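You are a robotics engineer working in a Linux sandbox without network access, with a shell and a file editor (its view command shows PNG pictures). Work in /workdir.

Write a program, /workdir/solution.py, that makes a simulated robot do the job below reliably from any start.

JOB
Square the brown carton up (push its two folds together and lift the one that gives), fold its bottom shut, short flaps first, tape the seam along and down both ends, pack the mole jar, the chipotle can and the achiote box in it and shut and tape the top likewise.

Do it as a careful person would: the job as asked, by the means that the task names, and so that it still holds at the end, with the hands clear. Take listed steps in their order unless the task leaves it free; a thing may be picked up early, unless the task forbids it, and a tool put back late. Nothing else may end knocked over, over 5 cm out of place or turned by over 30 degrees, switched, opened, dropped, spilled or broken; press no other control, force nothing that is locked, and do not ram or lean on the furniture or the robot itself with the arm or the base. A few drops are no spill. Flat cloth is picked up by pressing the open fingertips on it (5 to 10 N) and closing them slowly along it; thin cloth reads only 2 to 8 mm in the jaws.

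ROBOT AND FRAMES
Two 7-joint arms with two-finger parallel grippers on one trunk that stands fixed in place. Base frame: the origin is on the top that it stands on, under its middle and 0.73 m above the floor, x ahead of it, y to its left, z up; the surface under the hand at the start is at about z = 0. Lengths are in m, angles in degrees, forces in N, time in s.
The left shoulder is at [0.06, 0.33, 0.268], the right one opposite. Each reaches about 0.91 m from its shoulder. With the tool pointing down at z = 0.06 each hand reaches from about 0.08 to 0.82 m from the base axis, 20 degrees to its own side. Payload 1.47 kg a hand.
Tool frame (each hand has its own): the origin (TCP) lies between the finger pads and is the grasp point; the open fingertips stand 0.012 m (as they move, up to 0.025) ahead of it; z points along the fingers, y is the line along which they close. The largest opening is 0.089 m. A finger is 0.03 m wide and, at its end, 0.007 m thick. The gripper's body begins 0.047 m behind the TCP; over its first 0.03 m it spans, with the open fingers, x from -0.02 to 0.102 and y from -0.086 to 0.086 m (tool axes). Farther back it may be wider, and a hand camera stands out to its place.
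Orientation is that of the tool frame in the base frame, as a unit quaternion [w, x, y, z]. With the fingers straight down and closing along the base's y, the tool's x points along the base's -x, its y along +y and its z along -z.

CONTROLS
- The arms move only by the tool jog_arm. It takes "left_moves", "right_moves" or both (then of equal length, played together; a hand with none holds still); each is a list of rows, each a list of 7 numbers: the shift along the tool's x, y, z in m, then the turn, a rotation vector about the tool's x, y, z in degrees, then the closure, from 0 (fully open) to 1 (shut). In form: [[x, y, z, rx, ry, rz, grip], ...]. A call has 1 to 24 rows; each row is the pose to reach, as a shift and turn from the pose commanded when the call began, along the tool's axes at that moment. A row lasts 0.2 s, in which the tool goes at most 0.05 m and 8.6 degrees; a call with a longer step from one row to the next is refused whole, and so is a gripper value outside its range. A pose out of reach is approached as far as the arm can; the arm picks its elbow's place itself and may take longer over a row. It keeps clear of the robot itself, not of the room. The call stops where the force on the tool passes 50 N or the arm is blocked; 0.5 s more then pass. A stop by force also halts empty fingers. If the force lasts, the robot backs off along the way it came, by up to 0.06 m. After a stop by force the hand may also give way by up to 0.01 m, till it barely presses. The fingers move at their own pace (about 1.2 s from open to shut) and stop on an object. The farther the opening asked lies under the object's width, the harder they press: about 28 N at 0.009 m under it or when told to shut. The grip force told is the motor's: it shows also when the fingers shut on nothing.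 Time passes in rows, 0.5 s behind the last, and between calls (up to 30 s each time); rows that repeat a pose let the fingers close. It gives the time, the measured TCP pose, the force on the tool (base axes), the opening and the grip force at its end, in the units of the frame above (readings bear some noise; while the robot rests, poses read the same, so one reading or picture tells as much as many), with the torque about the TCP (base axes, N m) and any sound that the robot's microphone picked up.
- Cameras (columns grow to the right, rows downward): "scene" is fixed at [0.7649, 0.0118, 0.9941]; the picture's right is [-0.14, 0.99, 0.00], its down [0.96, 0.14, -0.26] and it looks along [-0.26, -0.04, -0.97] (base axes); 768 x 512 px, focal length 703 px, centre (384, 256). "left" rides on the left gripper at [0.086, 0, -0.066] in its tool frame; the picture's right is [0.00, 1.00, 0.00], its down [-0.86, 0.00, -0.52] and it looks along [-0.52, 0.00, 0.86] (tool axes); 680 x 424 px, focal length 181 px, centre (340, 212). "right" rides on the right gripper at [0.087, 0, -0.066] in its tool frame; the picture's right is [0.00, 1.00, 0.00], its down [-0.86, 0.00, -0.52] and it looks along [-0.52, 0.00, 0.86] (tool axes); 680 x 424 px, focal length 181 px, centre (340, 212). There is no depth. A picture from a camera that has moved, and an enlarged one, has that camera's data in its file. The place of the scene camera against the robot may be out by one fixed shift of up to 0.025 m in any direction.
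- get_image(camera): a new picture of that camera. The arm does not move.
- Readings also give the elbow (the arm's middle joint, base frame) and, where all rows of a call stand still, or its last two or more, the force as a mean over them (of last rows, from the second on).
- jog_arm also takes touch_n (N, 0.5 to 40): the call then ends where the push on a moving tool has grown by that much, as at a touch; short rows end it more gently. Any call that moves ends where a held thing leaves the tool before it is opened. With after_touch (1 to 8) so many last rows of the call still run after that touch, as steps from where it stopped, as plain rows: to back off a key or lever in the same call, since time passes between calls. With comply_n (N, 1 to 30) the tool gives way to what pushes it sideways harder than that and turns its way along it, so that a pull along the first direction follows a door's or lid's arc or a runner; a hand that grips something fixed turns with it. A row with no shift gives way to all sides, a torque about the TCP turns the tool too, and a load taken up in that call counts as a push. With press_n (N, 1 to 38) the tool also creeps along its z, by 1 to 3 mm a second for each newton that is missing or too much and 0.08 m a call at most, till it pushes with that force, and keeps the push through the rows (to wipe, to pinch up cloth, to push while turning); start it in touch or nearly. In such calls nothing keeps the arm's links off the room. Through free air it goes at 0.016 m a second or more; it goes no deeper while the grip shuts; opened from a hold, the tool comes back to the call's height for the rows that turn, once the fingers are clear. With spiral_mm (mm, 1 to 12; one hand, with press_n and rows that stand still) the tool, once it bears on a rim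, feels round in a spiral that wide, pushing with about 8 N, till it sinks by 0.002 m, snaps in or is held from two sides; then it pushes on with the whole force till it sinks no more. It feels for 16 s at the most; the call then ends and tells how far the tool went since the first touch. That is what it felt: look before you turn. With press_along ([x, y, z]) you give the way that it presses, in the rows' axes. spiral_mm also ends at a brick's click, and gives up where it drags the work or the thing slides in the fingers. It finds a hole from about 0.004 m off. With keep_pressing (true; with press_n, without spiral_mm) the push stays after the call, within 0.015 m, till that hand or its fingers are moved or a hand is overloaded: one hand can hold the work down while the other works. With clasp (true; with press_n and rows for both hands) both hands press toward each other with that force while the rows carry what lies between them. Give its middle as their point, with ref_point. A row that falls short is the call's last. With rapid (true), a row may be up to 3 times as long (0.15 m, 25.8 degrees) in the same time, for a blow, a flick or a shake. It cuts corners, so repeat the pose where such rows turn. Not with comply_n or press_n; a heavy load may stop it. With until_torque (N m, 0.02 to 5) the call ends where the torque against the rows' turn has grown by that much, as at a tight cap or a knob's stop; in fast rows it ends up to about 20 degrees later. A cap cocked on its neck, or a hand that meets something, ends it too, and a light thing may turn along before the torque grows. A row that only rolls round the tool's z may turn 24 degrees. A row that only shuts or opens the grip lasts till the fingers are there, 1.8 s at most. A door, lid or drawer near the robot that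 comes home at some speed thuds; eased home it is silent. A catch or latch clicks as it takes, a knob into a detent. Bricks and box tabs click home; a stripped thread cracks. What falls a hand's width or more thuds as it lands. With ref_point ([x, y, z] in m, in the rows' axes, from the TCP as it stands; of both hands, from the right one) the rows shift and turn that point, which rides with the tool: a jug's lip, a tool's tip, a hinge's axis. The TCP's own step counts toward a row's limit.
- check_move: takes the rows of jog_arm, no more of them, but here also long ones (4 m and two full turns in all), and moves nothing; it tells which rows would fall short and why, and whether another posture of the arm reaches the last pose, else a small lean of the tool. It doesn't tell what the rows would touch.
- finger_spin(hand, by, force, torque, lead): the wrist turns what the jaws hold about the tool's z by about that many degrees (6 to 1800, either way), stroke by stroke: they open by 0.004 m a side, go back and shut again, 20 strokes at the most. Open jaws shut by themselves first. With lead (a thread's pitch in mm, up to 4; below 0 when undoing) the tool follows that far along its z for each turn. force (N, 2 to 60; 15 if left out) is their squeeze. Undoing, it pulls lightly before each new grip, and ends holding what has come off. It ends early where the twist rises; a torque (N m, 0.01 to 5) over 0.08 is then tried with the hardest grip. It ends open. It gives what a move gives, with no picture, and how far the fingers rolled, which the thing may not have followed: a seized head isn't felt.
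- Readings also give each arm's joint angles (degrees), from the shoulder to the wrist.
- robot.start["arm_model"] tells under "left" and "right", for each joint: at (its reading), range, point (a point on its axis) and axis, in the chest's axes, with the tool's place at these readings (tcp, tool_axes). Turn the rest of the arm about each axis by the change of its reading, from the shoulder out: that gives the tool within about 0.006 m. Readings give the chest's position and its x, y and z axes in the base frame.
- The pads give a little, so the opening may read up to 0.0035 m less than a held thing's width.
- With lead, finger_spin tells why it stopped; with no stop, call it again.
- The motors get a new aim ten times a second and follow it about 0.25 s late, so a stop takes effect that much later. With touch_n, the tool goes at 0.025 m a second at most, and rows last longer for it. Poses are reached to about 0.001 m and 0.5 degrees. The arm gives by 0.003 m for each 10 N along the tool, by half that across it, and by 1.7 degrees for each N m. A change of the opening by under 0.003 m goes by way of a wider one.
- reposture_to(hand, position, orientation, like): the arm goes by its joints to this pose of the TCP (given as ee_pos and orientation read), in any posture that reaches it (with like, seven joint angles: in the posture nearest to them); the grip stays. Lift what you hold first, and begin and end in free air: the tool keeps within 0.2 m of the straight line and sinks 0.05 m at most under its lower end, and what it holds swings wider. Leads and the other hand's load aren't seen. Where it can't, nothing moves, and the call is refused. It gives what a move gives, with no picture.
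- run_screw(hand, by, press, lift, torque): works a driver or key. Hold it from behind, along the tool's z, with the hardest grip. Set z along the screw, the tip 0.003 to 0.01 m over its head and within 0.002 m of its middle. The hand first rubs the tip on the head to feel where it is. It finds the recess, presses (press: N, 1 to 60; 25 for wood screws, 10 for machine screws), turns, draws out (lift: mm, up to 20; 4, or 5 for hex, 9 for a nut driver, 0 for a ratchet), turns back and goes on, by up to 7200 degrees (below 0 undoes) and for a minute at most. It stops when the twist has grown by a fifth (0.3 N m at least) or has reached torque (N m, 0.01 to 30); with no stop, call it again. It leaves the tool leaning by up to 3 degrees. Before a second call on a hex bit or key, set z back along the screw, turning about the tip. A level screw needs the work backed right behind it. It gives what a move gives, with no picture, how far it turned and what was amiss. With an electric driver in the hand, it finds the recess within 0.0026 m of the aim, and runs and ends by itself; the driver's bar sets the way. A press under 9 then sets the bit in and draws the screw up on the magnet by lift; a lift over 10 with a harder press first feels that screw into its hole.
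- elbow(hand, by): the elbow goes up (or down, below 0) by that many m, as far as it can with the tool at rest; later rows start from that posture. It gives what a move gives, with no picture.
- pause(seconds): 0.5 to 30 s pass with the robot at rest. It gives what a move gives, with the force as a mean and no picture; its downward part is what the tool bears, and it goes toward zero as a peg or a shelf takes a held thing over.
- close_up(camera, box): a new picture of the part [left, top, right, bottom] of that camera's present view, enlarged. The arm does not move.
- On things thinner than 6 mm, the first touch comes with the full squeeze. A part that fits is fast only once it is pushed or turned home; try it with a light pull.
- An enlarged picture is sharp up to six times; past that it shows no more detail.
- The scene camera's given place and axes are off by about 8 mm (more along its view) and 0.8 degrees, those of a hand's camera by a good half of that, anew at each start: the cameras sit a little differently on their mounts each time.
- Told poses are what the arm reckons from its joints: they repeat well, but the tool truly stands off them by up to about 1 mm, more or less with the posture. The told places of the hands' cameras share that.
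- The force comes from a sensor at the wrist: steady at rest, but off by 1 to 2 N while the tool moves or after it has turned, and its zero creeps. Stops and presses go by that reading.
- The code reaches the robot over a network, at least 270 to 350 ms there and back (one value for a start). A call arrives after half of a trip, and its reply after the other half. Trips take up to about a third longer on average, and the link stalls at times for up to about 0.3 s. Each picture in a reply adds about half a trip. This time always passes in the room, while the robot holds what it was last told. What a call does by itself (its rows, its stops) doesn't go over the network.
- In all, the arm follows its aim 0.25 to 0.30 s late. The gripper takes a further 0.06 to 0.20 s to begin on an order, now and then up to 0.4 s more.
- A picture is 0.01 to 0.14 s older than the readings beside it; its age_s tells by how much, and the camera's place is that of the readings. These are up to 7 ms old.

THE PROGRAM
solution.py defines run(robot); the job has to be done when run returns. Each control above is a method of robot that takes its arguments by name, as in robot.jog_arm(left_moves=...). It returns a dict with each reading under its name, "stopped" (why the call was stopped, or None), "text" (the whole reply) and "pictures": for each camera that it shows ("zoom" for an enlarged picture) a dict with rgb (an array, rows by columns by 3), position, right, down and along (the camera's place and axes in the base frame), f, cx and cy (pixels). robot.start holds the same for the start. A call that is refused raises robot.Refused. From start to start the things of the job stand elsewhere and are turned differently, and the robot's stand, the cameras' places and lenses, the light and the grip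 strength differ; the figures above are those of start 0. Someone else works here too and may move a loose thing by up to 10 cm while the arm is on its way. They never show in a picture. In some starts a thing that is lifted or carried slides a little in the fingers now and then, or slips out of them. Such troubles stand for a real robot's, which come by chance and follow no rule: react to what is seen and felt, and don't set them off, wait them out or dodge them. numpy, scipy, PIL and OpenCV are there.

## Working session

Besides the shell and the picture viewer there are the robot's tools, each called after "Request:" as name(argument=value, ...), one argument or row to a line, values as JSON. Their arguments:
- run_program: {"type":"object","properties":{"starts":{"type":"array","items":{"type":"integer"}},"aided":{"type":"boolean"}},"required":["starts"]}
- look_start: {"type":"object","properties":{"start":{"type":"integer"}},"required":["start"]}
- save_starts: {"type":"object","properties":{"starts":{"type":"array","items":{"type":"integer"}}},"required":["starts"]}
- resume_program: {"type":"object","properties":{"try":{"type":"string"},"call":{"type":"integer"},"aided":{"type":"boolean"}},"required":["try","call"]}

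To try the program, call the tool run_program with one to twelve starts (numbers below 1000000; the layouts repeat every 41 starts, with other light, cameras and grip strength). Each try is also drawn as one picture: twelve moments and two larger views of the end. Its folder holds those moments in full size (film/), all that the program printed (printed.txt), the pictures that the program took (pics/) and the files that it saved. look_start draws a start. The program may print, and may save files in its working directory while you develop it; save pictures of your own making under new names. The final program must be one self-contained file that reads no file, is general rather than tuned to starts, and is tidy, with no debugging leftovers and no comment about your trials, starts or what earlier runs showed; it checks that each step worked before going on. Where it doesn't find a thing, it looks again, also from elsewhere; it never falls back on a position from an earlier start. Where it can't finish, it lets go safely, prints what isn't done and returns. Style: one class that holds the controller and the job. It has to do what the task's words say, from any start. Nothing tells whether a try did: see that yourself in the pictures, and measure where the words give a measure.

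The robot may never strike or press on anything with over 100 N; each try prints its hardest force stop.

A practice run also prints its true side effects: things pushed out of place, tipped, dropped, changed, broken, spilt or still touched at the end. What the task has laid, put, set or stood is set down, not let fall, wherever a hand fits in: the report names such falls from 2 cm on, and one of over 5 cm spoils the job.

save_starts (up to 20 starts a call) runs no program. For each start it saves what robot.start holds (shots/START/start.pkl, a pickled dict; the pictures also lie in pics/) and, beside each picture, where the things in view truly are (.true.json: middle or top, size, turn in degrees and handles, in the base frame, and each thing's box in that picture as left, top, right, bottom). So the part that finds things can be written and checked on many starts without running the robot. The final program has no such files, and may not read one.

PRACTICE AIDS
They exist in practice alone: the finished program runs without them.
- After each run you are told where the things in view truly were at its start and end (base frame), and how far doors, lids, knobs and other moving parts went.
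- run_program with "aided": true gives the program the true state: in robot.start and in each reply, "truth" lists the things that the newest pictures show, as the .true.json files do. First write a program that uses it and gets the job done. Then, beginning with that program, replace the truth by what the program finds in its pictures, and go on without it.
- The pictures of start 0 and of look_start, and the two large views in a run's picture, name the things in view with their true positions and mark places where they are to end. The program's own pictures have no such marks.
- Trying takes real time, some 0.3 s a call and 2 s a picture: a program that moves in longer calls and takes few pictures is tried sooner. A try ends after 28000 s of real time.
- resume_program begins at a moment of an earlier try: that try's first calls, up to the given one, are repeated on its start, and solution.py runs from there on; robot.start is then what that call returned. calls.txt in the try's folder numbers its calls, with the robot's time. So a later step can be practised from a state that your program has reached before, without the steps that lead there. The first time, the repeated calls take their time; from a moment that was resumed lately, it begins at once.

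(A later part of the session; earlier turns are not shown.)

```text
Not done: tape the second half of the bottom seam; lay it on its side; stand it upright; pack the mole jar; pack the chipotle can; pack the achiote box; set the carton straight to shut its top; fold the short top flaps; fold the long top flaps; tape the first half of the top seam; turn the carton round; tape the second half of the top seam; take the hands away.

start 2370: the program ran to its end; ended at 1193 s after 619 calls; force stops 0; side effects: none; picture: runs/073_start2370/film.png
truly, at the start (base frame, m): mole jar middle [0.696, 0.186, 0.038], turned -109.0 degrees; brown carton inside top [0.654, -0.244, 0.089], turned 77.0 degrees; chipotle can middle [0.613, 0.232, 0.027], turned -127.0 degrees; achiote box middle [0.53, 0.279, 0.019], turned -115.0 degrees; dial middle [0.46, 0.56, 0.218], turned to 0.0 degrees (shut 0.0, open 355.0); kitchen timer middle [0.46, 0.56, 0.187], turned 80.0 degrees; white plate middle [0.435, 0.8, 0.18], turned 90.0 degrees; kitchen scale tare button middle [0.282, 0.631, 0.189], slid to -0.0 (shut 0.0, open 0.002); carton leaflet middle [0.261, -0.099, 0.133], turned 90.0 degrees; brown carton left top flap middle [0.515, -0.248, 0.009], turned to 0.0 degrees (shut 90.0, open 0.0); kitchen scale middle [0.2, 0.57, 0.179], turned 94.0 degrees; brown carton front top flap middle [0.519, -0.213, 0.002], turned to 0.0 degrees (shut 90.0, open 0.0); left drawer middle [0.63, 0.745, 0.024], slid to 0.0 (shut 0.0, open 0.38); brown carton left wall middle [0.603, -0.268, 0.009], turned to 2.0 degrees (shut 90.0, open 0.0); brown carton back top flap middle [0.557, -0.048, 0.012], turned to 0.0 degrees (shut 90.0, open 0.0); brown carton right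 top flap middle [0.569, -0.014, 0.005], turned to -0.0 degrees (shut 90.0, open 0.0)
truly, at the end (base frame, m): brown carton middle [0.426, -0.149, 0.052], turned 109.0 degrees; brown carton left top flap middle [0.532, -0.194, 0.099], turned to 90.5 degrees (shut 90.0, open 0.0); brown carton left wall middle [0.547, -0.234, 0.052], turned to 88.6 degrees (shut 90.0, open 0.0); brown carton front top flap middle [0.466, -0.135, 0.103], turned to 90.0 degrees (shut 90.0, open 0.0); brown carton right top flap middle [0.483, -0.044, 0.099], turned to 90.8 degrees (shut 90.0, open 0.0); brown carton back top flap middle [0.548, -0.103, 0.103], turned to 90.0 degrees (shut 90.0, open 0.0); brown carton right wall middle [0.468, -0.004, 0.052], turned to 88.6 degrees (shut 90.0, open 0.0); red tape gun middle [0.608, -0.473, 0.029], turned 174.0 degrees; aluminum tray middle [0.613, 0.232, 0.007], turned -119.0 degrees; brown carton back wall middle [0.589, -0.089, 0.052], turned to 91.4 degrees (shut 90.0, open 0.0); carton leaflet middle [0.261, -0.1, 0.133], turned 90.0 degrees; dial middle [0.46, 0.56, 0.218], turned to 0.0 degrees (shut 0.0, open 355.0); kitchen timer middle [0.46, 0.56, 0.187], turned 80.0 degrees
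truly, parts that move: dial turns from 0 (shut) to 355 (open) degrees: 0 at the start, 0 to 0 on the way, 0 at the end; kitchen scale tare button slides from 0 (shut) to 2 (open) mm: -0 at the start, -0 to -0 on the way, -0 at the end; brown carton left top flap turns from 90 (shut) to 0 (open) degrees: 0 at the start, 0 to 149.2 on the way, 90.5 at the end; brown carton front top flap turns from 90 (shut) to 0 (open) degrees: 0 at the start, -0.9 to 90 on the way, 90 at the end; left drawer slides from 0 (shut) to 380 (open) mm: 0 at the start, 0 to 0 on the way, 0 at the end; brown carton left wall turns from 90 (shut) to 0 (open) degrees: 2 at the start, 2 to 135 on the way, 88.6 at the end; brown carton back top flap turns from 90 (shut) to 0 (open) degrees: 0 at the start, -0.6 to 90.3 on the way, 90 at the end; brown carton right top flap turns from 90 (shut) to 0 (open) degrees: -0 at the start, -0 to 149.2 on the way, 90.8 at the end
The carton is packed, and taped shut at the bottom and the top.

start 610691: the program ran to its end; ended at 1185 s after 639 calls; force stops 0; side effects: none; picture: runs/073_start610691/film.png
truly, at the start (base frame, m): mole jar middle [0.394, 0.298, 0.038], turned 113.0 degrees; brown carton inside top [0.567, -0.114, 0.089], turned 107.0 degrees; chipotle can middle [0.486, 0.32, 0.027], turned 95.0 degrees; achiote box middle [0.579, 0.341, 0.019], turned 107.0 degrees; aluminum tray middle [0.486, 0.32, 0.007], turned 103.0 degrees; brown carton right wall middle [0.463, 0.068, 0.005], turned to 2.0 degrees (shut 90.0, open 0.0); brown carton right top flap middle [0.378, 0.041, 0.005], turned to -0.0 degrees (shut 90.0, open 0.0); brown carton back wall middle [0.474, 0.034, 0.012], turned to 178.0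 degrees (shut 90.0, open 0.0); carton leaflet middle [0.207, -0.028, 0.133], turned 93.0 degrees; brown carton back top flap middle [0.384, 0.006, 0.012], turned to 0.0 degrees (shut 90.0, open 0.0); brown carton back bottom flap middle [0.563, 0.062, 0.012], turned to 0.0 degrees (shut 90.0, open 0.0); kitchen timer middle [0.36, 0.56, 0.187], turned 80.0 degrees; brown carton left top flap middle [0.449, -0.188, 0.009], turned to 0.0 degrees (shut 90.0, open 0.0); brown carton front top flap middle [0.435, -0.156, 0.002], turned to 0.0 degrees (shut 90.0, open 0.0); brown carton left wall middle [0.535, -0.161, 0.009], turned to 2.0 degrees (shut 90.0, open 0.0); brown carton left bottom flap middle [0.621, -0.134, 0.009], turned to 0.0 degrees (shut 90.0, open 0.0)
truly, at the end (base frame, m): brown carton middle [0.455, -0.038, 0.052], turned 94.0 degrees; brown carton right top flap middle [0.538, 0.049, 0.099], turned to 89.8 degrees (shut 90.0, open 0.0); brown carton right wall middle [0.534, 0.092, 0.052], turned to 87.8 degrees (shut 90.0, open 0.0); brown carton front top flap middle [0.498, -0.035, 0.103], turned to 90.0 degrees (shut 90.0, open 0.0); brown carton back top flap middle [0.585, -0.024, 0.103], turned to 89.9 degrees (shut 90.0, open 0.0); brown carton left top flap middle [0.545, -0.108, 0.098], turned to 91.7 degrees (shut 90.0, open 0.0); brown carton left wall middle [0.549, -0.151, 0.052], turned to 87.8 degrees (shut 90.0, open 0.0); brown carton back wall middle [0.628, -0.021, 0.052], turned to 92.2 degrees (shut 90.0, open 0.0); red tape gun middle [0.505, -0.518, 0.029], turned 178.0 degrees; aluminum tray middle [0.486, 0.32, 0.007], turned 103.0 degrees; carton leaflet middle [0.207, -0.028, 0.133], turned 93.0 degrees; dial middle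 [0.36, 0.56, 0.218], turned to 0.0 degrees (shut 0.0, open 355.0); kitchen timer middle [0.36, 0.56, 0.187], turned 80.0 degrees
truly, parts that move: brown carton right wall turns from 90 (shut) to 0 (open) degrees: 2 at the start, 2 to 135 on the way, 87.8 at the end; brown carton right top flap turns from 90 (shut) to 0 (open) degrees: -0 at the start, -0 to 146.8 on the way, 89.8 at the end; brown carton back wall turns from 90 (shut) to 0 (open) degrees: 178 at the start, 45 to 178 on the way, 92.2 at the end; brown carton back top flap turns from 90 (shut) to 0 (open) degrees: 0 at the start, -2.2 to 90.3 on the way, 89.9 at the end; brown carton back bottom flap turns from 90 (shut) to 0 (open) degrees: 0 at the start, 0 to 90.4 on the way, 90 at the end; brown carton left top flap turns from 90 (shut) to 0 (open) degrees: 0 at the start, 0 to 150.7 on the way, 91.7 at the end; brown carton front top flap turns from 90 (shut) to 0 (open) degrees: 0 at the start, -0.6 to 90 on the way, 90 at the end; brown carton left wall turns from 90 (shut) to 0 (open) degrees: 2 at the start, 2 to 135 on the way, 87.8 at the end
Trying to tape the second half of the top seam: the tape gun has slipped from the fingers.
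Trying to tape the second half of the top seam: the tape gun has slipped from the fingers.
The carton is packed, and taped shut at the bottom and the top.

start 339734: the program ran to its end; ended at 1160 s after 601 calls; force stops 0; side effects: none; picture: runs/073_start339734/film.png
truly, at the start (base frame, m): mole jar middle [0.373, 0.339, 0.038], turned 105.0 degrees; brown carton inside top [0.613, -0.049, 0.089], turned 96.0 degrees; chipotle can middle [0.468, 0.348, 0.027], turned 87.0 degrees; achiote box middle [0.562, 0.357, 0.019], turned 99.0 degrees; carton leaflet middle [0.274, -0.092, 0.133], turned 84.0 degrees; aluminum tray middle [0.468, 0.348, 0.007], turned 95.0 degrees; brown carton left top flap middle [0.483, -0.098, 0.009], turned to 0.0 degrees (shut 90.0, open 0.0); brown carton front top flap middle [0.475, -0.064, 0.002], turned to 0.0 degrees (shut 90.0, open 0.0); brown carton back top flap middle [0.456, 0.105, 0.012], turned to 0.0 degrees (shut 90.0, open 0.0); brown carton back wall middle [0.55, 0.115, 0.012], turned to 178.0 degrees (shut 90.0, open 0.0); brown carton left wall middle [0.572, -0.089, 0.009], turned to 2.0 degrees (shut 90.0, open 0.0); kitchen timer middle [0.41, 0.61, 0.187], turned 80.0 degrees; brown carton back bottom flap middle [0.643, 0.125, 0.012], turned to 0.0 degrees (shut 90.0, open 0.0); brown carton left bottom flap middle [0.661, -0.079, 0.009], turned to 0.0 degrees (shut 90.0, open 0.0); brown carton front bottom flap middle [0.662, -0.044, 0.002], turned to 0.0 degrees (shut 90.0, open 0.0)
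truly, at the end (base frame, m): brown carton middle [0.432, -0.086, 0.052], turned 100.0 degrees; brown carton right top flap middle [0.504, 0.011, 0.099], turned to 90.1 degrees (shut 90.0, open 0.0); brown carton left top flap middle [0.53, -0.145, 0.099], turned to 89.9 degrees (shut 90.0, open 0.0); brown carton right wall middle [0.495, 0.053, 0.052], turned to 87.8 degrees (shut 90.0, open 0.0); brown carton left wall middle [0.539, -0.187, 0.052], turned to 87.8 degrees (shut 90.0, open 0.0); brown carton back top flap middle [0.56, -0.056, 0.103], turned to 90.0 degrees (shut 90.0, open 0.0); brown carton front top flap middle [0.475, -0.078, 0.103], turned to 90.2 degrees (shut 90.0, open 0.0); red tape gun middle [0.557, -0.465, 0.029], turned 161.0 degrees; brown carton back wall middle [0.602, -0.048, 0.052], turned to 92.2 degrees (shut 90.0, open 0.0); aluminum tray middle [0.468, 0.348, 0.007], turned 95.0 degrees; carton leaflet middle [0.274, -0.092, 0.133], turned 84.0 degrees
truly, parts that move: brown carton left top flap turns from 90 (shut) to 0 (open) degrees: 0 at the start, 0 to 148.4 on the way, 89.9 at the end; brown carton front top flap turns from 90 (shut) to 0 (open) degrees: 0 at the start, -0.4 to 90.3 on the way, 90.2 at the end; brown carton back top flap turns from 90 (shut) to 0 (open) degrees: 0 at the start, -2.1 to 90.3 on the way, 90 at the end; brown carton back wall turns from 90 (shut) to 0 (open) degrees: 178 at the start, 45 to 178 on the way, 92.2 at the end; brown carton left wall turns from 90 (shut) to 0 (open) degrees: 2 at the start, 2 to 135 on the way, 87.8 at the end; brown carton back bottom flap turns from 90 (shut) to 0 (open) degrees: 0 at the start, 0 to 90.3 on the way, 90 at the end; brown carton left bottom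 flap turns from 90 (shut) to 0 (open) degrees: 0 at the start, 0 to 149 on the way, 89.7 at the end; brown carton front bottom flap turns from 90 (shut) to 0 (open) degrees: 0 at the start, 0 to 90.1 on the way, 90 at the end
The carton is packed, and taped shut at the bottom and the top.

start 399534: the program ran to its end; ended at 1405 s after 686 calls; force stops 0; side effects: none; picture: runs/073_start399534/film.png
truly, at the start (base frame, m): mole jar middle [0.611, 0.219, 0.038], turned 88.0 degrees; brown carton inside top [0.735, -0.2, 0.089], turned 98.0 degrees; chipotle can middle [0.704, 0.199, 0.027], turned 70.0 degrees; achiote box middle [0.797, 0.179, 0.019], turned 82.0 degrees; carton leaflet middle [0.383, -0.134, 0.133], turned 100.0 degrees; brown carton left top flap middle [0.607, -0.255, 0.009], turned to 0.0 degrees (shut 90.0, open 0.0); brown carton front top flap middle [0.598, -0.22, 0.002], turned to 0.0 degrees (shut 90.0, open 0.0); brown carton back top flap middle [0.573, -0.052, 0.012], turned to 0.0 degrees (shut 90.0, open 0.0); brown carton left wall middle [0.696, -0.241, 0.009], turned to 2.0 degrees (shut 90.0, open 0.0); brown carton back wall middle [0.666, -0.039, 0.012], turned to 178.0 degrees (shut 90.0, open 0.0); brown carton left bottom flap middle [0.785, -0.228, 0.009], turned to 0.0 degrees (shut 90.0, open 0.0); brown carton front bottom flap middle [0.784, -0.193, 0.002], turned to 0.0 degrees (shut 90.0, open 0.0); red tape gun middle [0.72, -0.471, 0.029], turned -175.0 degrees; brown carton back bottom flap middle [0.759, -0.025, 0.012], turned to 0.0 degrees (shut 90.0, open 0.0)
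truly, at the end (base frame, m): brown carton middle [0.651, -0.173, 0.052], turned 100.0 degrees; brown carton left top flap middle [0.749, -0.232, 0.099], turned to 89.8 degrees (shut 90.0, open 0.0); brown carton front top flap middle [0.693, -0.165, 0.103], turned to 90.0 degrees (shut 90.0, open 0.0); brown carton left wall middle [0.758, -0.274, 0.052], turned to 88.0 degrees (shut 90.0, open 0.0); brown carton back top flap middle [0.778, -0.143, 0.103], turned to 89.9 degrees (shut 90.0, open 0.0); aluminum tray middle [0.704, 0.199, 0.007], turned 78.0 degrees; brown carton right top flap middle [0.723, -0.076, 0.099], turned to 89.9 degrees (shut 90.0, open 0.0); brown carton right wall middle [0.714, -0.034, 0.052], turned to 88.0 degrees (shut 90.0, open 0.0); red tape gun middle [0.723, -0.479, 0.029], turned -174.0 degrees; brown carton back wall middle [0.821, -0.136, 0.052], turned to 92.0 degrees (shut 90.0, open 0.0); carton leaflet middle [0.383, -0.134, 0.133], turned 100.0 degrees
truly, parts that move: brown carton left top flap turns from 90 (shut) to 0 (open) degrees: 0 at the start, 0 to 144.3 on the way, 89.8 at the end; brown carton front top flap turns from 90 (shut) to 0 (open) degrees: 0 at the start, -0.6 to 90 on the way, 90 at the end; brown carton back top flap turns from 90 (shut) to 0 (open) degrees: 0 at the start, -1.1 to 90.3 on the way, 89.9 at the end; brown carton left wall turns from 90 (shut) to 0 (open) degrees: 2 at the start, 2 to 135 on the way, 88 at the end; brown carton back wall turns from 90 (shut) to 0 (open) degrees: 178 at the start, 45 to 178 on the way, 92 at the end; brown carton left bottom flap turns from 90 (shut) to 0 (open) degrees: 0 at the start, 0 to 148.6 on the way, 89.7 at the end; brown carton front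 bottom flap turns from 90 (shut) to 0 (open) degrees: 0 at the start, 0 to 90 on the way, 90 at the end; brown carton back bottom flap turns from 90 (shut) to 0 (open) degrees: 0 at the start, 0 to 90.3 on the way, 90 at the end
The carton is packed, and taped shut at the bottom and the top.

start 706588: the program ran to its end; ended at 1205 s after 637 calls; force stops 0; side effects: none; picture: runs/073_start706588/film.png
truly, at the start (base frame, m): mole jar middle [0.585, 0.2, 0.038], turned -119.0 degrees; brown carton inside top [0.589, -0.195, 0.089], turned 95.0 degrees; chipotle can middle [0.511, 0.26, 0.027], turned -137.0 degrees; achiote box middle [0.437, 0.32, 0.019], turned -125.0 degrees; aluminum tray middle [0.511, 0.26, 0.007], turned -129.0 degrees; brown carton right top flap middle [0.437, -0.003, 0.005], turned to -0.0 degrees (shut 90.0, open 0.0); carton leaflet middle [0.196, -0.031, 0.133], turned 98.0 degrees; brown carton back top flap middle [0.437, -0.038, 0.012], turned to 0.0 degrees (shut 90.0, open 0.0); brown carton back wall middle [0.53, -0.03, 0.012], turned to 178.0 degrees (shut 90.0, open 0.0); brown carton front top flap middle [0.451, -0.208, 0.002], turned to 0.0 degrees (shut 90.0, open 0.0); brown carton left top flap middle [0.458, -0.242, 0.009], turned to 0.0 degrees (shut 90.0, open 0.0); brown carton back bottom flap middle [0.623, -0.022, 0.012], turned to 0.0 degrees (shut 90.0, open 0.0); brown carton left wall middle [0.548, -0.234, 0.009], turned to 2.0 degrees (shut 90.0, open 0.0); brown carton left bottom flap middle [0.638, -0.226, 0.009], turned to 0.0 degrees (shut 90.0, open 0.0); brown carton front bottom flap middle [0.638, -0.191, 0.002], turned to 0.0 degrees (shut 90.0, open 0.0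)
truly, at the end (base frame, m): brown carton middle [0.361, -0.172, 0.052], turned 103.0 degrees; brown carton left top flap middle [0.461, -0.228, 0.098], turned to 90.9 degrees (shut 90.0, open 0.0); brown carton left wall middle [0.472, -0.27, 0.052], turned to 88.1 degrees (shut 90.0, open 0.0); brown carton back top flap middle [0.487, -0.138, 0.103], turned to 90.1 degrees (shut 90.0, open 0.0); brown carton front top flap middle [0.403, -0.163, 0.103], turned to 90.2 degrees (shut 90.0, open 0.0); brown carton right top flap middle [0.43, -0.074, 0.099], turned to 90.9 degrees (shut 90.0, open 0.0); brown carton back wall middle [0.529, -0.129, 0.052], turned to 91.9 degrees (shut 90.0, open 0.0); aluminum tray middle [0.511, 0.26, 0.007], turned -129.0 degrees; brown carton right wall middle [0.419, -0.032, 0.052], turned to 88.1 degrees (shut 90.0, open 0.0); red tape gun middle [0.496, -0.519, 0.029], turned 155.0 degrees; carton leaflet middle [0.196, -0.031, 0.133], turned 98.0 degrees
truly, parts that move: brown carton right top flap turns from 90 (shut) to 0 (open) degrees: -0 at the start, -0 to 149.3 on the way, 90.9 at the end; brown carton back top flap turns from 90 (shut) to 0 (open) degrees: 0 at the start, -1.1 to 90.3 on the way, 90.1 at the end; brown carton back wall turns from 90 (shut) to 0 (open) degrees: 178 at the start, 45 to 178 on the way, 91.9 at the end; brown carton front top flap turns from 90 (shut) to 0 (open) degrees: 0 at the start, 0 to 90.2 on the way, 90.2 at the end; brown carton left top flap turns from 90 (shut) to 0 (open) degrees: 0 at the start, 0 to 149.4 on the way, 90.9 at the end; brown carton back bottom flap turns from 90 (shut) to 0 (open) degrees: 0 at the start, 0 to 90.3 on the way, 90 at the end; brown carton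 left wall turns from 90 (shut) to 0 (open) degrees: 2 at the start, 2 to 135 on the way, 88.1 at the end; brown carton left bottom flap turns from 90 (shut) to 0 (open) degrees: 0 at the start, 0 to 150.2 on the way, 89.7 at the end
The carton is packed, and taped shut at the bottom and the top.

start 762778: the program ran to its end; ended at 1154 s after 624 calls; force stops 0; side effects: none; picture: runs/073_start762778/film.png
truly, at the start (base frame, m): mole jar middle [0.321, 0.21, 0.038], turned 125.0 degrees; brown carton inside top [0.575, -0.21, 0.089], turned 90.0 degrees; chipotle can middle [0.407, 0.25, 0.027], turned 107.0 degrees; achiote box middle [0.493, 0.29, 0.019], turned 119.0 degrees; carton leaflet middle [0.22, -0.125, 0.133], turned 90.0 degrees; aluminum tray middle [0.407, 0.25, 0.007], turned 115.0 degrees; brown carton back top flap middle [0.436, -0.04, 0.012], turned to 0.0 degrees (shut 90.0, open 0.0); brown carton front top flap middle [0.436, -0.21, 0.002], turned to 0.0 degrees (shut 90.0, open 0.0); brown carton left top flap middle [0.44, -0.245, 0.009], turned to 0.0 degrees (shut 90.0, open 0.0); brown carton back wall middle [0.53, -0.04, 0.012], turned to 178.0 degrees (shut 90.0, open 0.0); brown carton left wall middle [0.53, -0.245, 0.009], turned to 2.0 degrees (shut 90.0, open 0.0); dial middle [0.36, 0.56, 0.218], turned to 0.0 degrees (shut 0.0, open 355.0); kitchen timer middle [0.36, 0.56, 0.187], turned 80.0 degrees; brown carton left bottom flap middle [0.62, -0.245, 0.009], turned to 0.0 degrees (shut 90.0, open 0.0); brown carton back bottom flap middle [0.624, -0.04, 0.012], turned to 0.0 degrees (shut 90.0, open 0.0); brown carton front bottom flap middle [0.624, -0.21, 0.002], turned to 0.0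 degrees (shut 90.0, open 0.0)
truly, at the end (base frame, m): brown carton middle [0.462, 0.022, 0.052], turned 94.0 degrees; brown carton right top flap middle [0.544, 0.109, 0.098], turned to 91.0 degrees (shut 90.0, open 0.0); brown carton front top flap middle [0.505, 0.025, 0.103], turned to 90.0 degrees (shut 90.0, open 0.0); brown carton back top flap middle [0.592, 0.036, 0.103], turned to 89.9 degrees (shut 90.0, open 0.0); brown carton right wall middle [0.539, 0.152, 0.052], turned to 88.4 degrees (shut 90.0, open 0.0); brown carton left top flap middle [0.554, -0.048, 0.099], turned to 90.2 degrees (shut 90.0, open 0.0); brown carton back wall middle [0.635, 0.04, 0.052], turned to 91.6 degrees (shut 90.0, open 0.0); red tape gun middle [0.508, -0.475, 0.029], turned -178.0 degrees; aluminum tray middle [0.407, 0.25, 0.007], turned 115.0 degrees; brown carton left wall middle [0.558, -0.091, 0.052], turned to 88.4 degrees (shut 90.0, open 0.0); carton leaflet middle [0.22, -0.125, 0.133], turned 90.0 degrees; dial middle [0.36, 0.56, 0.218], turned to 0.0 degrees (shut 0.0, open 355.0); kitchen timer middle [0.36, 0.56, 0.187], turned 80.0 degrees
truly, parts that move: brown carton back top flap turns from 90 (shut) to 0 (open) degrees: 0 at the start, -1.5 to 90.3 on the way, 89.9 at the end; brown carton front top flap turns from 90 (shut) to 0 (open) degrees: 0 at the start, -1.5 to 90 on the way, 90 at the end; brown carton left top flap turns from 90 (shut) to 0 (open) degrees: 0 at the start, 0 to 148.8 on the way, 90.2 at the end; brown carton back wall turns from 90 (shut) to 0 (open) degrees: 178 at the start, 45 to 178 on the way, 91.6 at the end; brown carton left wall turns from 90 (shut) to 0 (open) degrees: 2 at the start, 2 to 135 on the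 way, 88.4 at the end; dial turns from 0 (shut) to 355 (open) degrees: 0 at the start, 0 to 0 on the way, 0 at the end; brown carton left bottom flap turns from 90 (shut) to 0 (open) degrees: 0 at the start, 0 to 150.3 on the way, 89.7 at the end; brown carton back bottom flap turns from 90 (shut) to 0 (open) degrees: 0 at the start, 0 to 90.3 on the way, 90 at the end
Trying to square the carton: the carton does not stay square.
The carton is packed, and taped shut at the bottom and the top.
```

View /workdir/runs/073_start22002/film.png

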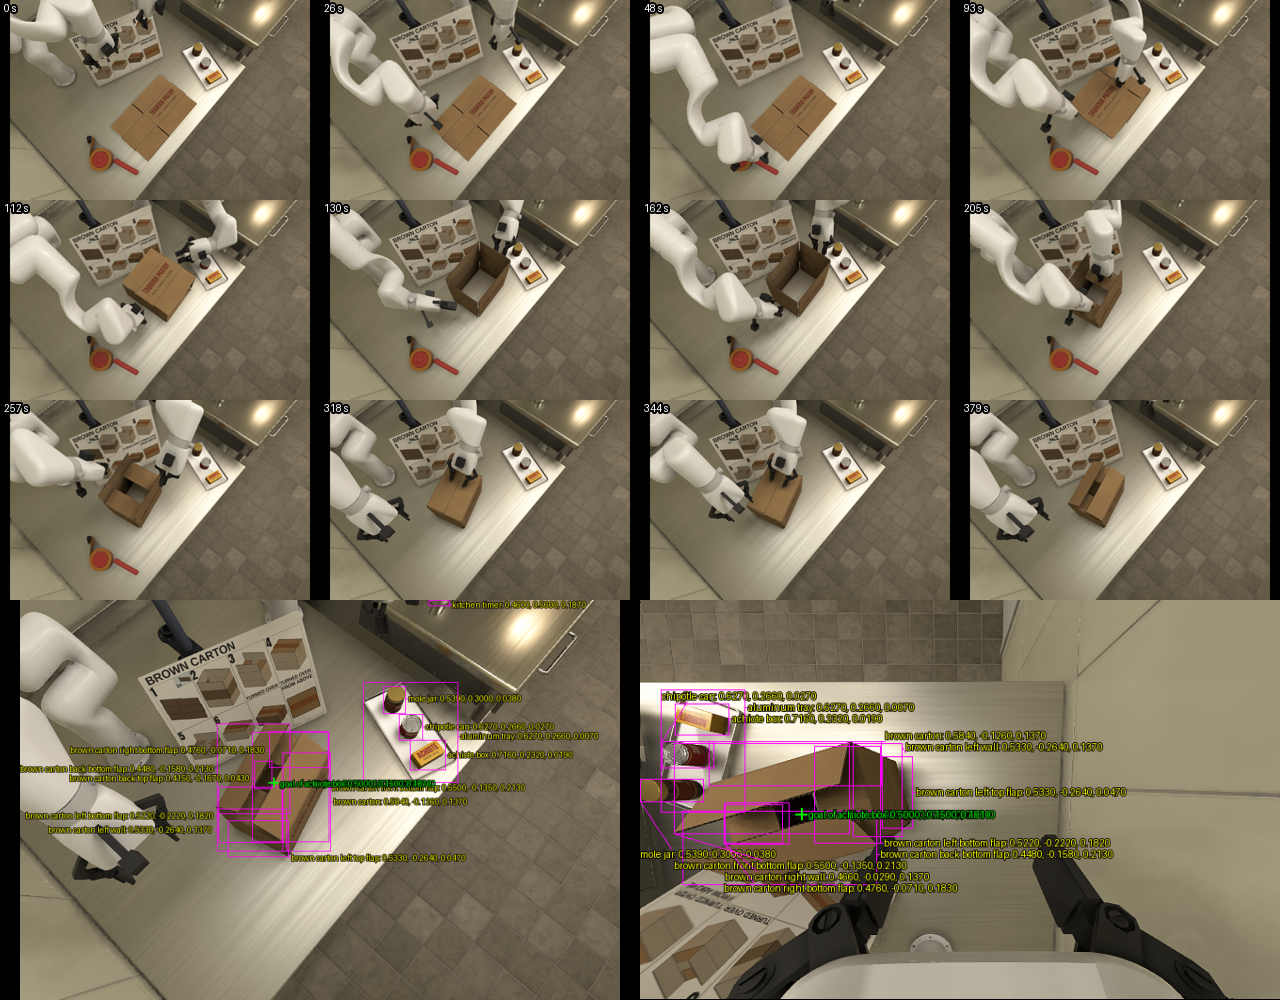

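View /workdir/runs/073_start299781/film.png

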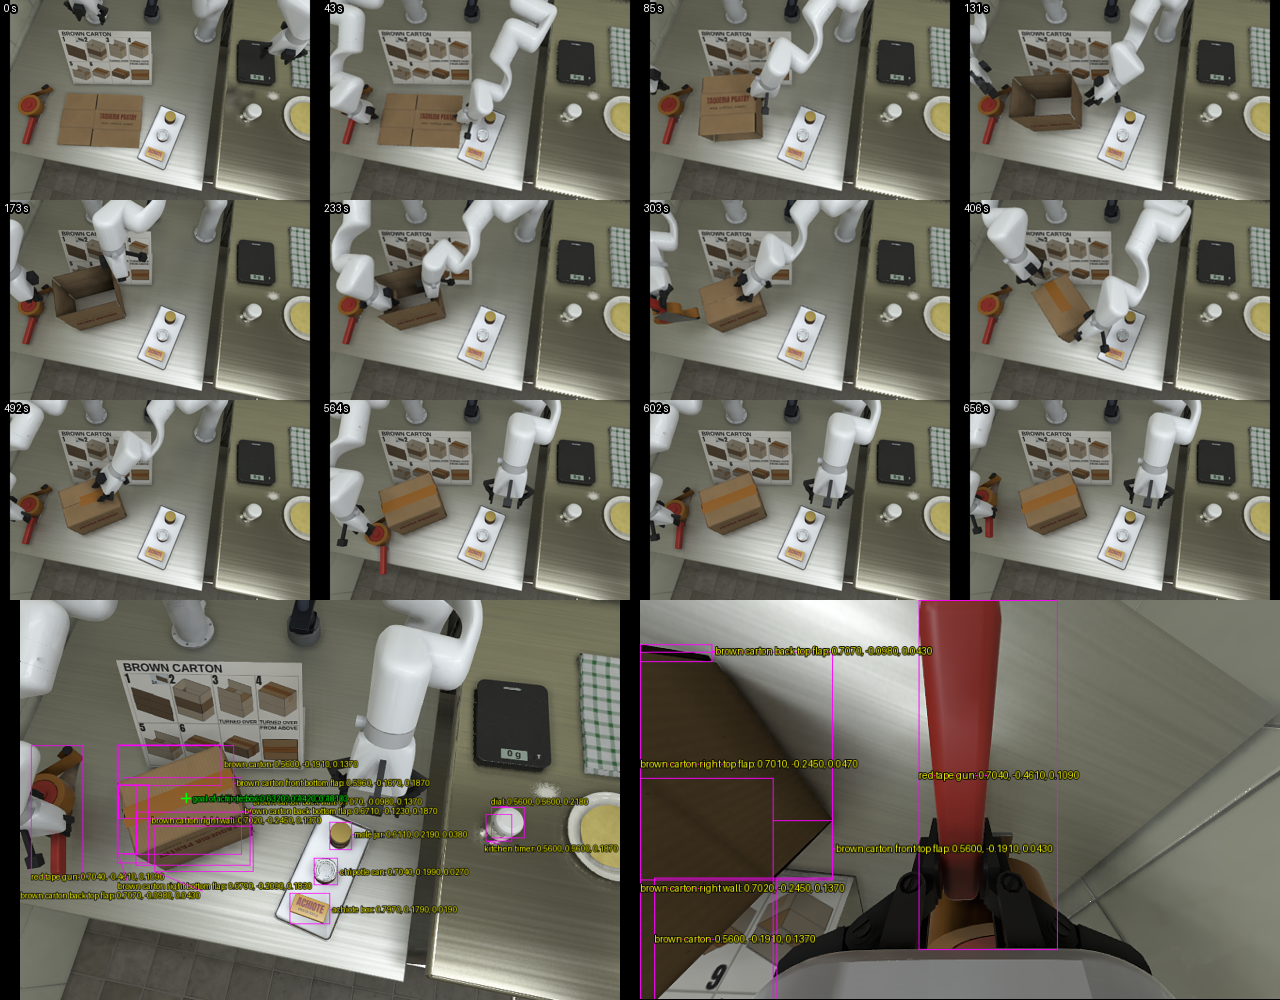

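```bash
cd /workdir; sed -n '/# -* *tap/,$p' src/e_job.py
```

```text
    # -------------------------------------------------------------- taping

    def gun_grasp(self, pose, tilt, onward=False):
        """The hand at the gun's handle with a tilt, lifting it and, if onward, going straight on to lay a strip."""
        place = placed(as_it_lies(vec(GUN_GRIP - 0.02 * (self.lie == "upside down"), 0, 0.029), self.lie), pose) + 0.008 * UP
        way = [(place + rise * UP, frame(-UP, -axes_of(pose)[1]) @ rot(Y, -tilt), 0.35) for rise in (0, 0.08)]
        return way + onward * [step["right"] for step in self.strip_way(self.pose["carton"])]

    def hold_for_gun(self, holds, enough):
        """The first of the holds (tilt, onward) that suits the gun where it lies, and its mark."""
        return self.choose(self.gun_way, holds, ("tape gun", "carton", "table"), enough=enough)

    def gun_way(self, hold):
        return [{"right": w} for w in self.gun_grasp(self.pose["tape gun"], *hold)]

    @staticmethod
    def somersault(pose, _=None):
        """The way of a hand that takes the gun by its handle's end, swings it through below and lays it on its other side."""
        track = ((-0.03, 0, 0.027, 0, 0), (0.02, 0, 0.32, 0, 0), (0.05, -0.008, 0.33, 60, 12), (0.05, -0.008, 0.29, 60, 12),
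                 *((0.29 * cos(a) - 0.03 - a / 2500, 0.06 * cos(a) - 0.03, 0.29 * sin(a) + 0.037 * cos(a), 8 + 0.85 * a, 12)
                   for a in (60, 45, 30, 15, 0)))
        return [(placed(vec(*place), pose), rot(UP, turn) @ frame(-UP, -axes_of(pose)[1]) @ rot(Y, lean), 0.35) for *place, lean, turn in track]

    def fetch_gun(self):
        """Moves the fallen gun to where there is room to work with it."""
        spots = [vec(x, self.home["tape gun"][0][1] + y, 180) for x in (0.58, 0.63, 0.68) for y in (0, -0.04, 0.04)]
        spot = self.choose(lambda pose: [{"right": w} for w in self.somersault(pose)], spots, ("tape gun", "table"))[0]
        self.take_gun(CARRYING)
        self.set_down("right", spot, self.gun_grasp(spot, self.gun_tilt)[0])

    def gun_astray(self, points):
        """How far these points of the gun lie from their place."""
        return norm(placed(points, self.pose["tape gun"]) - placed(points, self.home["tape gun"][0])).max()

    def right_the_gun(self):
        """Looks how the fallen gun lies, draws it into reach and turns it the right way up."""
        def push(pose, lean):
            return [{"right": poke(placed(vec(HUB[0], y, z), pose), X, lean)} for y, z in ((0.07, 0.17), (0.06, 0.085), (-0.03, 0.085))]

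        def draw_in(pose, option):
            top = placed(as_it_lies(HUB + 0.029 * UP, self.lie), pose) + 0.029 * UP
            by = (placed(HUB, self.home["tape gun"][0]) - top) * (1, 1, 0)
            return [{"right": poke(top + s * unit(by), rot(UP, option[0]) @ X, option[1], 0.45, edge=-0.015)}
                    for s in (0, min(norm(by), 0.18))]

        for _ in range(6):
            self.stand_back()
            self.find("tape gun")
            self.fence()
            if self.lie == "on edge":
                steps = self.approach("tape gun", push, (0, -20), ("scene", "right"))[0]
                self.come_down(steps[1])
                self.move(steps[2:], step=0.005, touch_n=6)
                self.shift("right", 0.08 * UP)
            elif self.gun_astray(HUB) > 0.04 and self.hold_for_gun(CARRYING, 0.2)[1] < 0.2:
                self.slide("tape gun", draw_in, list(product((0, 40, -40), (0, -15, -30))), 11)
            elif self.lie == "upside down":
                self.fetch_gun()
                self.take("right", "tape gun", self.somersault)
                self.go("right", *(moved(w, 0, 1.0) for w in self.somersault(self.pose["tape gun"])), step=0.015, turn=5)
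                self.release("right", vec(*placed(0.22 * X, self.pose["tape gun"])[:2], 12), 0.35)
            else:
                return
        raise Trouble("the tape gun does not lie the right way up")

    def on_gun(self, point):
        """Where a point of the held gun is."""
        place, axes = self.measured("right")
        return place + axes @ rot(Y, self.gun_tilt) @ point

    def handle_width(self):
        """How wide the gun's red handle looks to the hand that holds it; this changes if it tilts in the fingers."""
        picture = self.robot.get_image(camera="right")["pictures"]["right"]
        view = View(picture, self.cameras["right"], np.zeros((0, 3)), np.zeros(0))
        u, v = view.project(self.on_gun(vec(0.07, 0, -0.009)))[0].astype(int)
        return (view.colour("red")[v - 15:v + 15, u - 80:u + 80] > 0).sum(1).mean()

    def take_gun(self, holds):
        """Lifts the gun off the table and tells how wide its handle looked when it was gripped."""
        self.gun_tilt, _ = self.take("right", "tape gun", lambda pose, hold: self.gun_grasp(pose, *hold),
                                     lambda _: self.hold_for_gun(holds, 0.22)[:1])
        gripped = self.handle_width()
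        self.shift("right", 0.08 * UP, step=0.012)
        return gripped

    def return_gun(self):
        """Lays the gun back in its place, also if it has fallen."""
        if "tape gun" in self.home and not self.held:
            self.right_the_gun()
            if self.gun_astray(vec(0 * HUB, 2 * HUB)) > 0.02:
                self.take_gun(CARRYING)
        if self.held:
            self.put_back("right")

    def bring_gun(self):
        """Brings the gun to the start of a strip, and looks how it then lies in the fingers."""
        self.gun_tilt = self.taping_tilt
        gripped = self.take_gun([(self.gun_tilt, True)] + [(tilt, False) for tilt in TAPING_TILTS if tilt <= self.gun_tilt])
        self.reach(self.strip_way(self.pose["carton"]))
        tilt = (43 - 1.25 * self.gun_tilt) * (self.handle_width() / max(gripped, 1) - 1.015)
        print("handle %.1f" % tilt)  # DEV
        if abs(tilt) > 8:
            raise Trouble("the tape gun has slid in the fingers")
        self.gun_tilt += tilt

    def roller_at(self, along_seam, height, pose=None):
        """The right hand with the gun upright and its roller at this place over the carton's middle line."""
        middle, along, across = axes_of(self.pose["carton"] if pose is None else pose, left=True)
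        R = rot(across, 8) @ frame(across, UP)
        return middle + along_seam * along + (self.deck() + height) * UP - R @ ROLLER, R @ rot(Y, -self.gun_tilt), 1.0

    def strip_way(self, pose, _=None):
        wall, low = -END - ROLLER_RADIUS, -0.05 if self.upright else -0.056
        track = (wall - 0.04, low), (wall - 0.005, low), (wall, 0.02), (0.035, 0.012), (0.045, 0.055), (wall - 0.045, 0.05)
        return [{"right": self.roller_at(*w, pose)} for w in track + track[:1]]

    def roll(self, by, press, newtons, rest, give, most):
        """Presses the roller on the carton and rolls it on, as long as the carton is not pushed away."""
        if not self.press("right", press, newtons, rest, give, most):
            raise Trouble("the roller does not bear on the carton")
        self.shift("right", by, step=0.0045)
        print("roll", (self.force("right") - rest).round(1), len(self.sounds))  # DEV
        if (rest - self.force("right")) @ unit(by) > 4:
            self.shift("right", -0.01 * unit(by) - 0.01 * press)
            raise Trouble("the roller has caught on something")

    def lay_strip(self):
        """Rolls tape up the carton's right end and along the seam to past its middle, and draws the gun off."""
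        (middle, along, _), steps = axes_of(self.pose["carton"], left=True), self.strip_way(self.pose["carton"])
        rest, self.sounds = self.force("right"), []
        self.move(steps[1:2], step=0.015)
        for most in (0.04, 0.006):
            self.roll((0.0195 if self.upright else 0.0225) * UP, along, 5.1, rest, 0.002, most)
        self.press("right", along, 5.1, rest, 0.002, 0.006)
        wall = (self.on_gun(ROLLER) - middle) @ along
        print("wall", wall + END + ROLLER_RADIUS)  # DEV
        hop = (-0.006, -0.008), (0, 0.026), (0.024, 0.025), (0.028, 0.017)
        self.go("right", *(self.roller_at(wall + on, height) for on, height in hop), step=0.012)
        self.roll(0.04 * along, -UP, 7, rest, 0.0006, 0.035)
        if "rip" not in self.sounds:
            raise Trouble("no tape comes off the roll")
        self.let_go()
        for _ in range(2):
            self.roll(0.05 * along, -UP, 7, rest, 0.0006, 0.01)
        self.new_strip = True
        self.move(steps[-3:], step=0.03)

    def face_the_end(self):
        """Takes the right hand to where its camera sees the carton's right end and its seam."""
        def way(roll):
            middle, along, _ = axes_of(self.pose["carton"], left=True)
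            return [{"right": poke(middle - (END + 0.03) * along + (self.deck() + 0.05) * UP, -along, 12, 0.0, rot(along, -roll))}]

        self.reach(way(self.choose(way, ROLLS, ("carton",))[0]))

    def check_strip(self):
        """Looks whether the tape's colour shows all along the strip, on both sides of the seam."""
        self.face_the_end()
        views = self.find("carton")
        middle, along, across = axes_of(self.pose["carton"], left=True)
        wall = [middle - END * along + (self.deck() - down) * UP for down in (0.05, 0.032, 0.012)]
        top = [middle + s * along + self.deck() * UP for s in np.arange(-0.112, 0.015, 0.02)]
        points, shows = np.array(wall + top)[:, None, None] + vec((-0.012, -0.042), (0.012, 0.042))[..., None] * across, 0
        for view in views:
            tones = np.mean([view.sample(points + d * across) for d in (-0.003, 0, 0.003)], 0)
            contrast = np.nan_to_num(np.abs(tones[:, :, 0] - tones[:, :, 1])[..., :2].sum(-1))
            contrast[:len(wall)] *= (view.place - middle) @ along < -END - 0.03
            shows = np.maximum(shows, contrast)
        print("tape", np.int32(100 * shows.min(1)))  # DEV
        self.new_strip = False
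        if shows.min() < 0.09:
            raise Trouble("the tape has not stuck all along")

    def tape_half(self):
        if not self.new_strip:
            self.return_gun()
            if self.holding_down:
                self.face_the_end()
                self.find("carton")
            else:
                self.hold_down()
            self.bear_down()
            self.bring_gun()
            self.lay_strip()
        self.return_gun()
        self.check_strip()
        self.taped_at = self.pose["carton"][2]

    def set_for_tape(self, near, *needs):
        """Sets the carton for a strip, if possible where the gun has a straight way to it; near picks which way round."""
        self.gun_tilt = self.taping_tilt = self.hold_for_gun([(tilt, False) for tilt in TAPING_TILTS], 0.42)[0][0]
        goal, mark = self.best_place(TAPING, (lambda _, hold: self.gun_way(hold)[1:], [(self.gun_tilt, True)]), *needs)
        if mark < 0.22:
            goal = self.best_place(TAPING, (self.strip_way, [None]), *needs)[0]
        self.swivel(goal + (0, 0, 180 * round((near - goal[2]) / 180)))

    def face_the_gun(self):
        self.set_for_tape(self.pose["carton"][2], (self.long_flap_way, [None]), (partial(self.short_flap_way, 0, 150, 0.07), (0, 12, 24)))

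    def turn_round(self):
        self.set_for_tape(self.taped_at - 180)
```

```bash
cd /workdir; sed -n 120,160p runs/073_start22002/calls.txt | cut -c1-170; ls runs/073_start22002 runs/073_start22002/pics | tr '\n' ' '; echo; tail -45 runs/073_start299781/calls.txt | cut -c1-170;  ls runs/073_start299781/pics | tail -30 | tr '\n' ' '
```

```text
120 258.5 s reposture_to
121 259.6 s jog_arm
122 259.9 s get_image
123 260.3 s get_image
124 260.8 s get_image
125 262.5 s jog_arm
126 265.4 s jog_arm
127 271.6 s jog_arm
128 273.2 s jog_arm
129 274.9 s jog_arm
130 276.5 s jog_arm
131 278.2 s jog_arm
132 280.1 s jog_arm
133 281.8 s jog_arm
134 283.0 s jog_arm
135 284.7 s reposture_to
136 286.3 s jog_arm
137 286.6 s get_image
138 287.1 s get_image
139 287.5 s get_image
140 289.0 s jog_arm
141 292.2 s reposture_to
142 293.8 s jog_arm
143 294.1 s get_image
144 294.6 s get_image
145 296.6 s jog_arm
146 301.1 s jog_arm
147 302.9 s jog_arm
148 303.2 s get_image
149 305.7 s jog_arm
150 307.7 s reposture_to
151 309.2 s reposture_to
152 310.5 s reposture_to
153 311.6 s jog_arm
154 314.4 s pause
155 316.4 s reposture_to
156 318.1 s jog_arm
157 318.4 s get_image
158 319.0 s get_image
159 319.5 s get_image
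160 323.2 s reposture_to
runs/073_start22002: calls.txt film film.png pics printed.txt solution.py  runs/073_start22002/pics: 000_left.json 000_left.png 000_right.json 000_right.png 000_scene.json 000_scene.png 008_scene.json 008_scene.png 009_left.json 009_left.png 010_right.json 010_right.png 011_left.json 011_left.png 013_right.json 013_right.png 014_scene.json 014_scene.png 019_scene.json 019_scene.png 020_left.json 020_left.png 021_right.json 021_right.png 026_scene.json 026_scene.png 027_left.json 027_left.png 028_right.json 028_right.png 049_scene.json 049_scene.png 050_left.json 050_left.png 051_right.json 051_right.png 060_scene.json 060_scene.png 061_left.json 061_left.png 062_right.json 062_right.png 072_scene.json 072_scene.png 073_left.json 073_left.png 074_right.json 074_right.png 090_scene.json 090_scene.png 091_left.json 091_left.png 092_right.json 092_right.png 110_scene.json 110_scene.png 111_left.json 111_left.png 112_right.json 112_right.png 124_scene.json 124_scene.png 125_left.json 125_left.png 126_right.json 126_right.png 146_scene.json 146_scene.png 147_left.json 147_left.png 148_right.json 148_right.png 162_scene.json 162_scene.png 163_left.json 163_left.png 164_right.json 164_right.png 168_scene.json 168_scene.png 169_right.json 169_right.png 173_right.json 173_right.png 184_scene.json 184_scene.png 185_left.json 185_left.png 186_right.json 186_right.png 189_left.json 189_left.png 190_right.json 190_right.png 191_scene.json 191_scene.png 194_scene.json 194_scene.png 195_left.json 195_left.png 196_right.json 196_right.png 199_left.json 199_left.png 200_right.json 200_right.png 201_scene.json 201_scene.png 204_scene.json 204_scene.png 205_left.json 205_left.png 206_right.json 206_right.png 209_left.json 209_left.png 210_right.json 210_right.png 211_scene.json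 211_scene.png 214_scene.json 214_scene.png 215_left.json 215_left.png 216_right.json 216_right.png 219_left.json 219_left.png 220_right.json 220_right.png 221_scene.json 221_scene.png 
283 574.3 s jog_arm
284 575.6 s jog_arm
285 576.8 s jog_arm
286 577.9 s jog_arm
287 579.0 s jog_arm
288 583.7 s jog_arm
289 588.0 s jog_arm
290 589.7 s jog_arm
291 590.8 s reposture_to
292 592.8 s reposture_to
293 594.4 s jog_arm
294 594.8 s get_image
295 595.3 s get_image
296 595.8 s get_image
297 600.1 s reposture_to
298 601.8 s jog_arm
299 602.2 s get_image
300 602.8 s get_image
301 604.9 s jog_arm
302 609.5 s jog_arm
303 611.3 s jog_arm
304 611.7 s get_image
305 614.2 s jog_arm
306 615.8 s jog_arm
307 617.3 s jog_arm
308 620.1 s pause
309 621.2 s jog_arm
310 624.1 s jog_arm
311 625.8 s reposture_to
312 628.7 s reposture_to
313 630.6 s jog_arm
314 630.9 s get_image
315 631.5 s get_image
316 632.0 s get_image
317 636.2 s reposture_to
318 637.9 s jog_arm
319 638.2 s get_image
320 638.8 s get_image
321 640.8 s jog_arm
322 645.2 s jog_arm
323 647.1 s jog_arm
324 647.5 s get_image
325 650.0 s jog_arm
326 653.7 s reposture_to
327 655.6 s jog_arm
311_scene.json 311_scene.png 312_left.json 312_left.png 313_right.json 313_right.png 329_scene.json 329_scene.png 330_left.json 330_left.png 331_right.json 331_right.png 334_scene.json 334_scene.png 335_right.json 335_right.png 339_right.json 339_right.png 349_scene.json 349_scene.png 350_left.json 350_left.png 351_right.json 351_right.png 354_scene.json 354_scene.png 355_right.json 355_right.png 359_right.json 359_right.png 
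```

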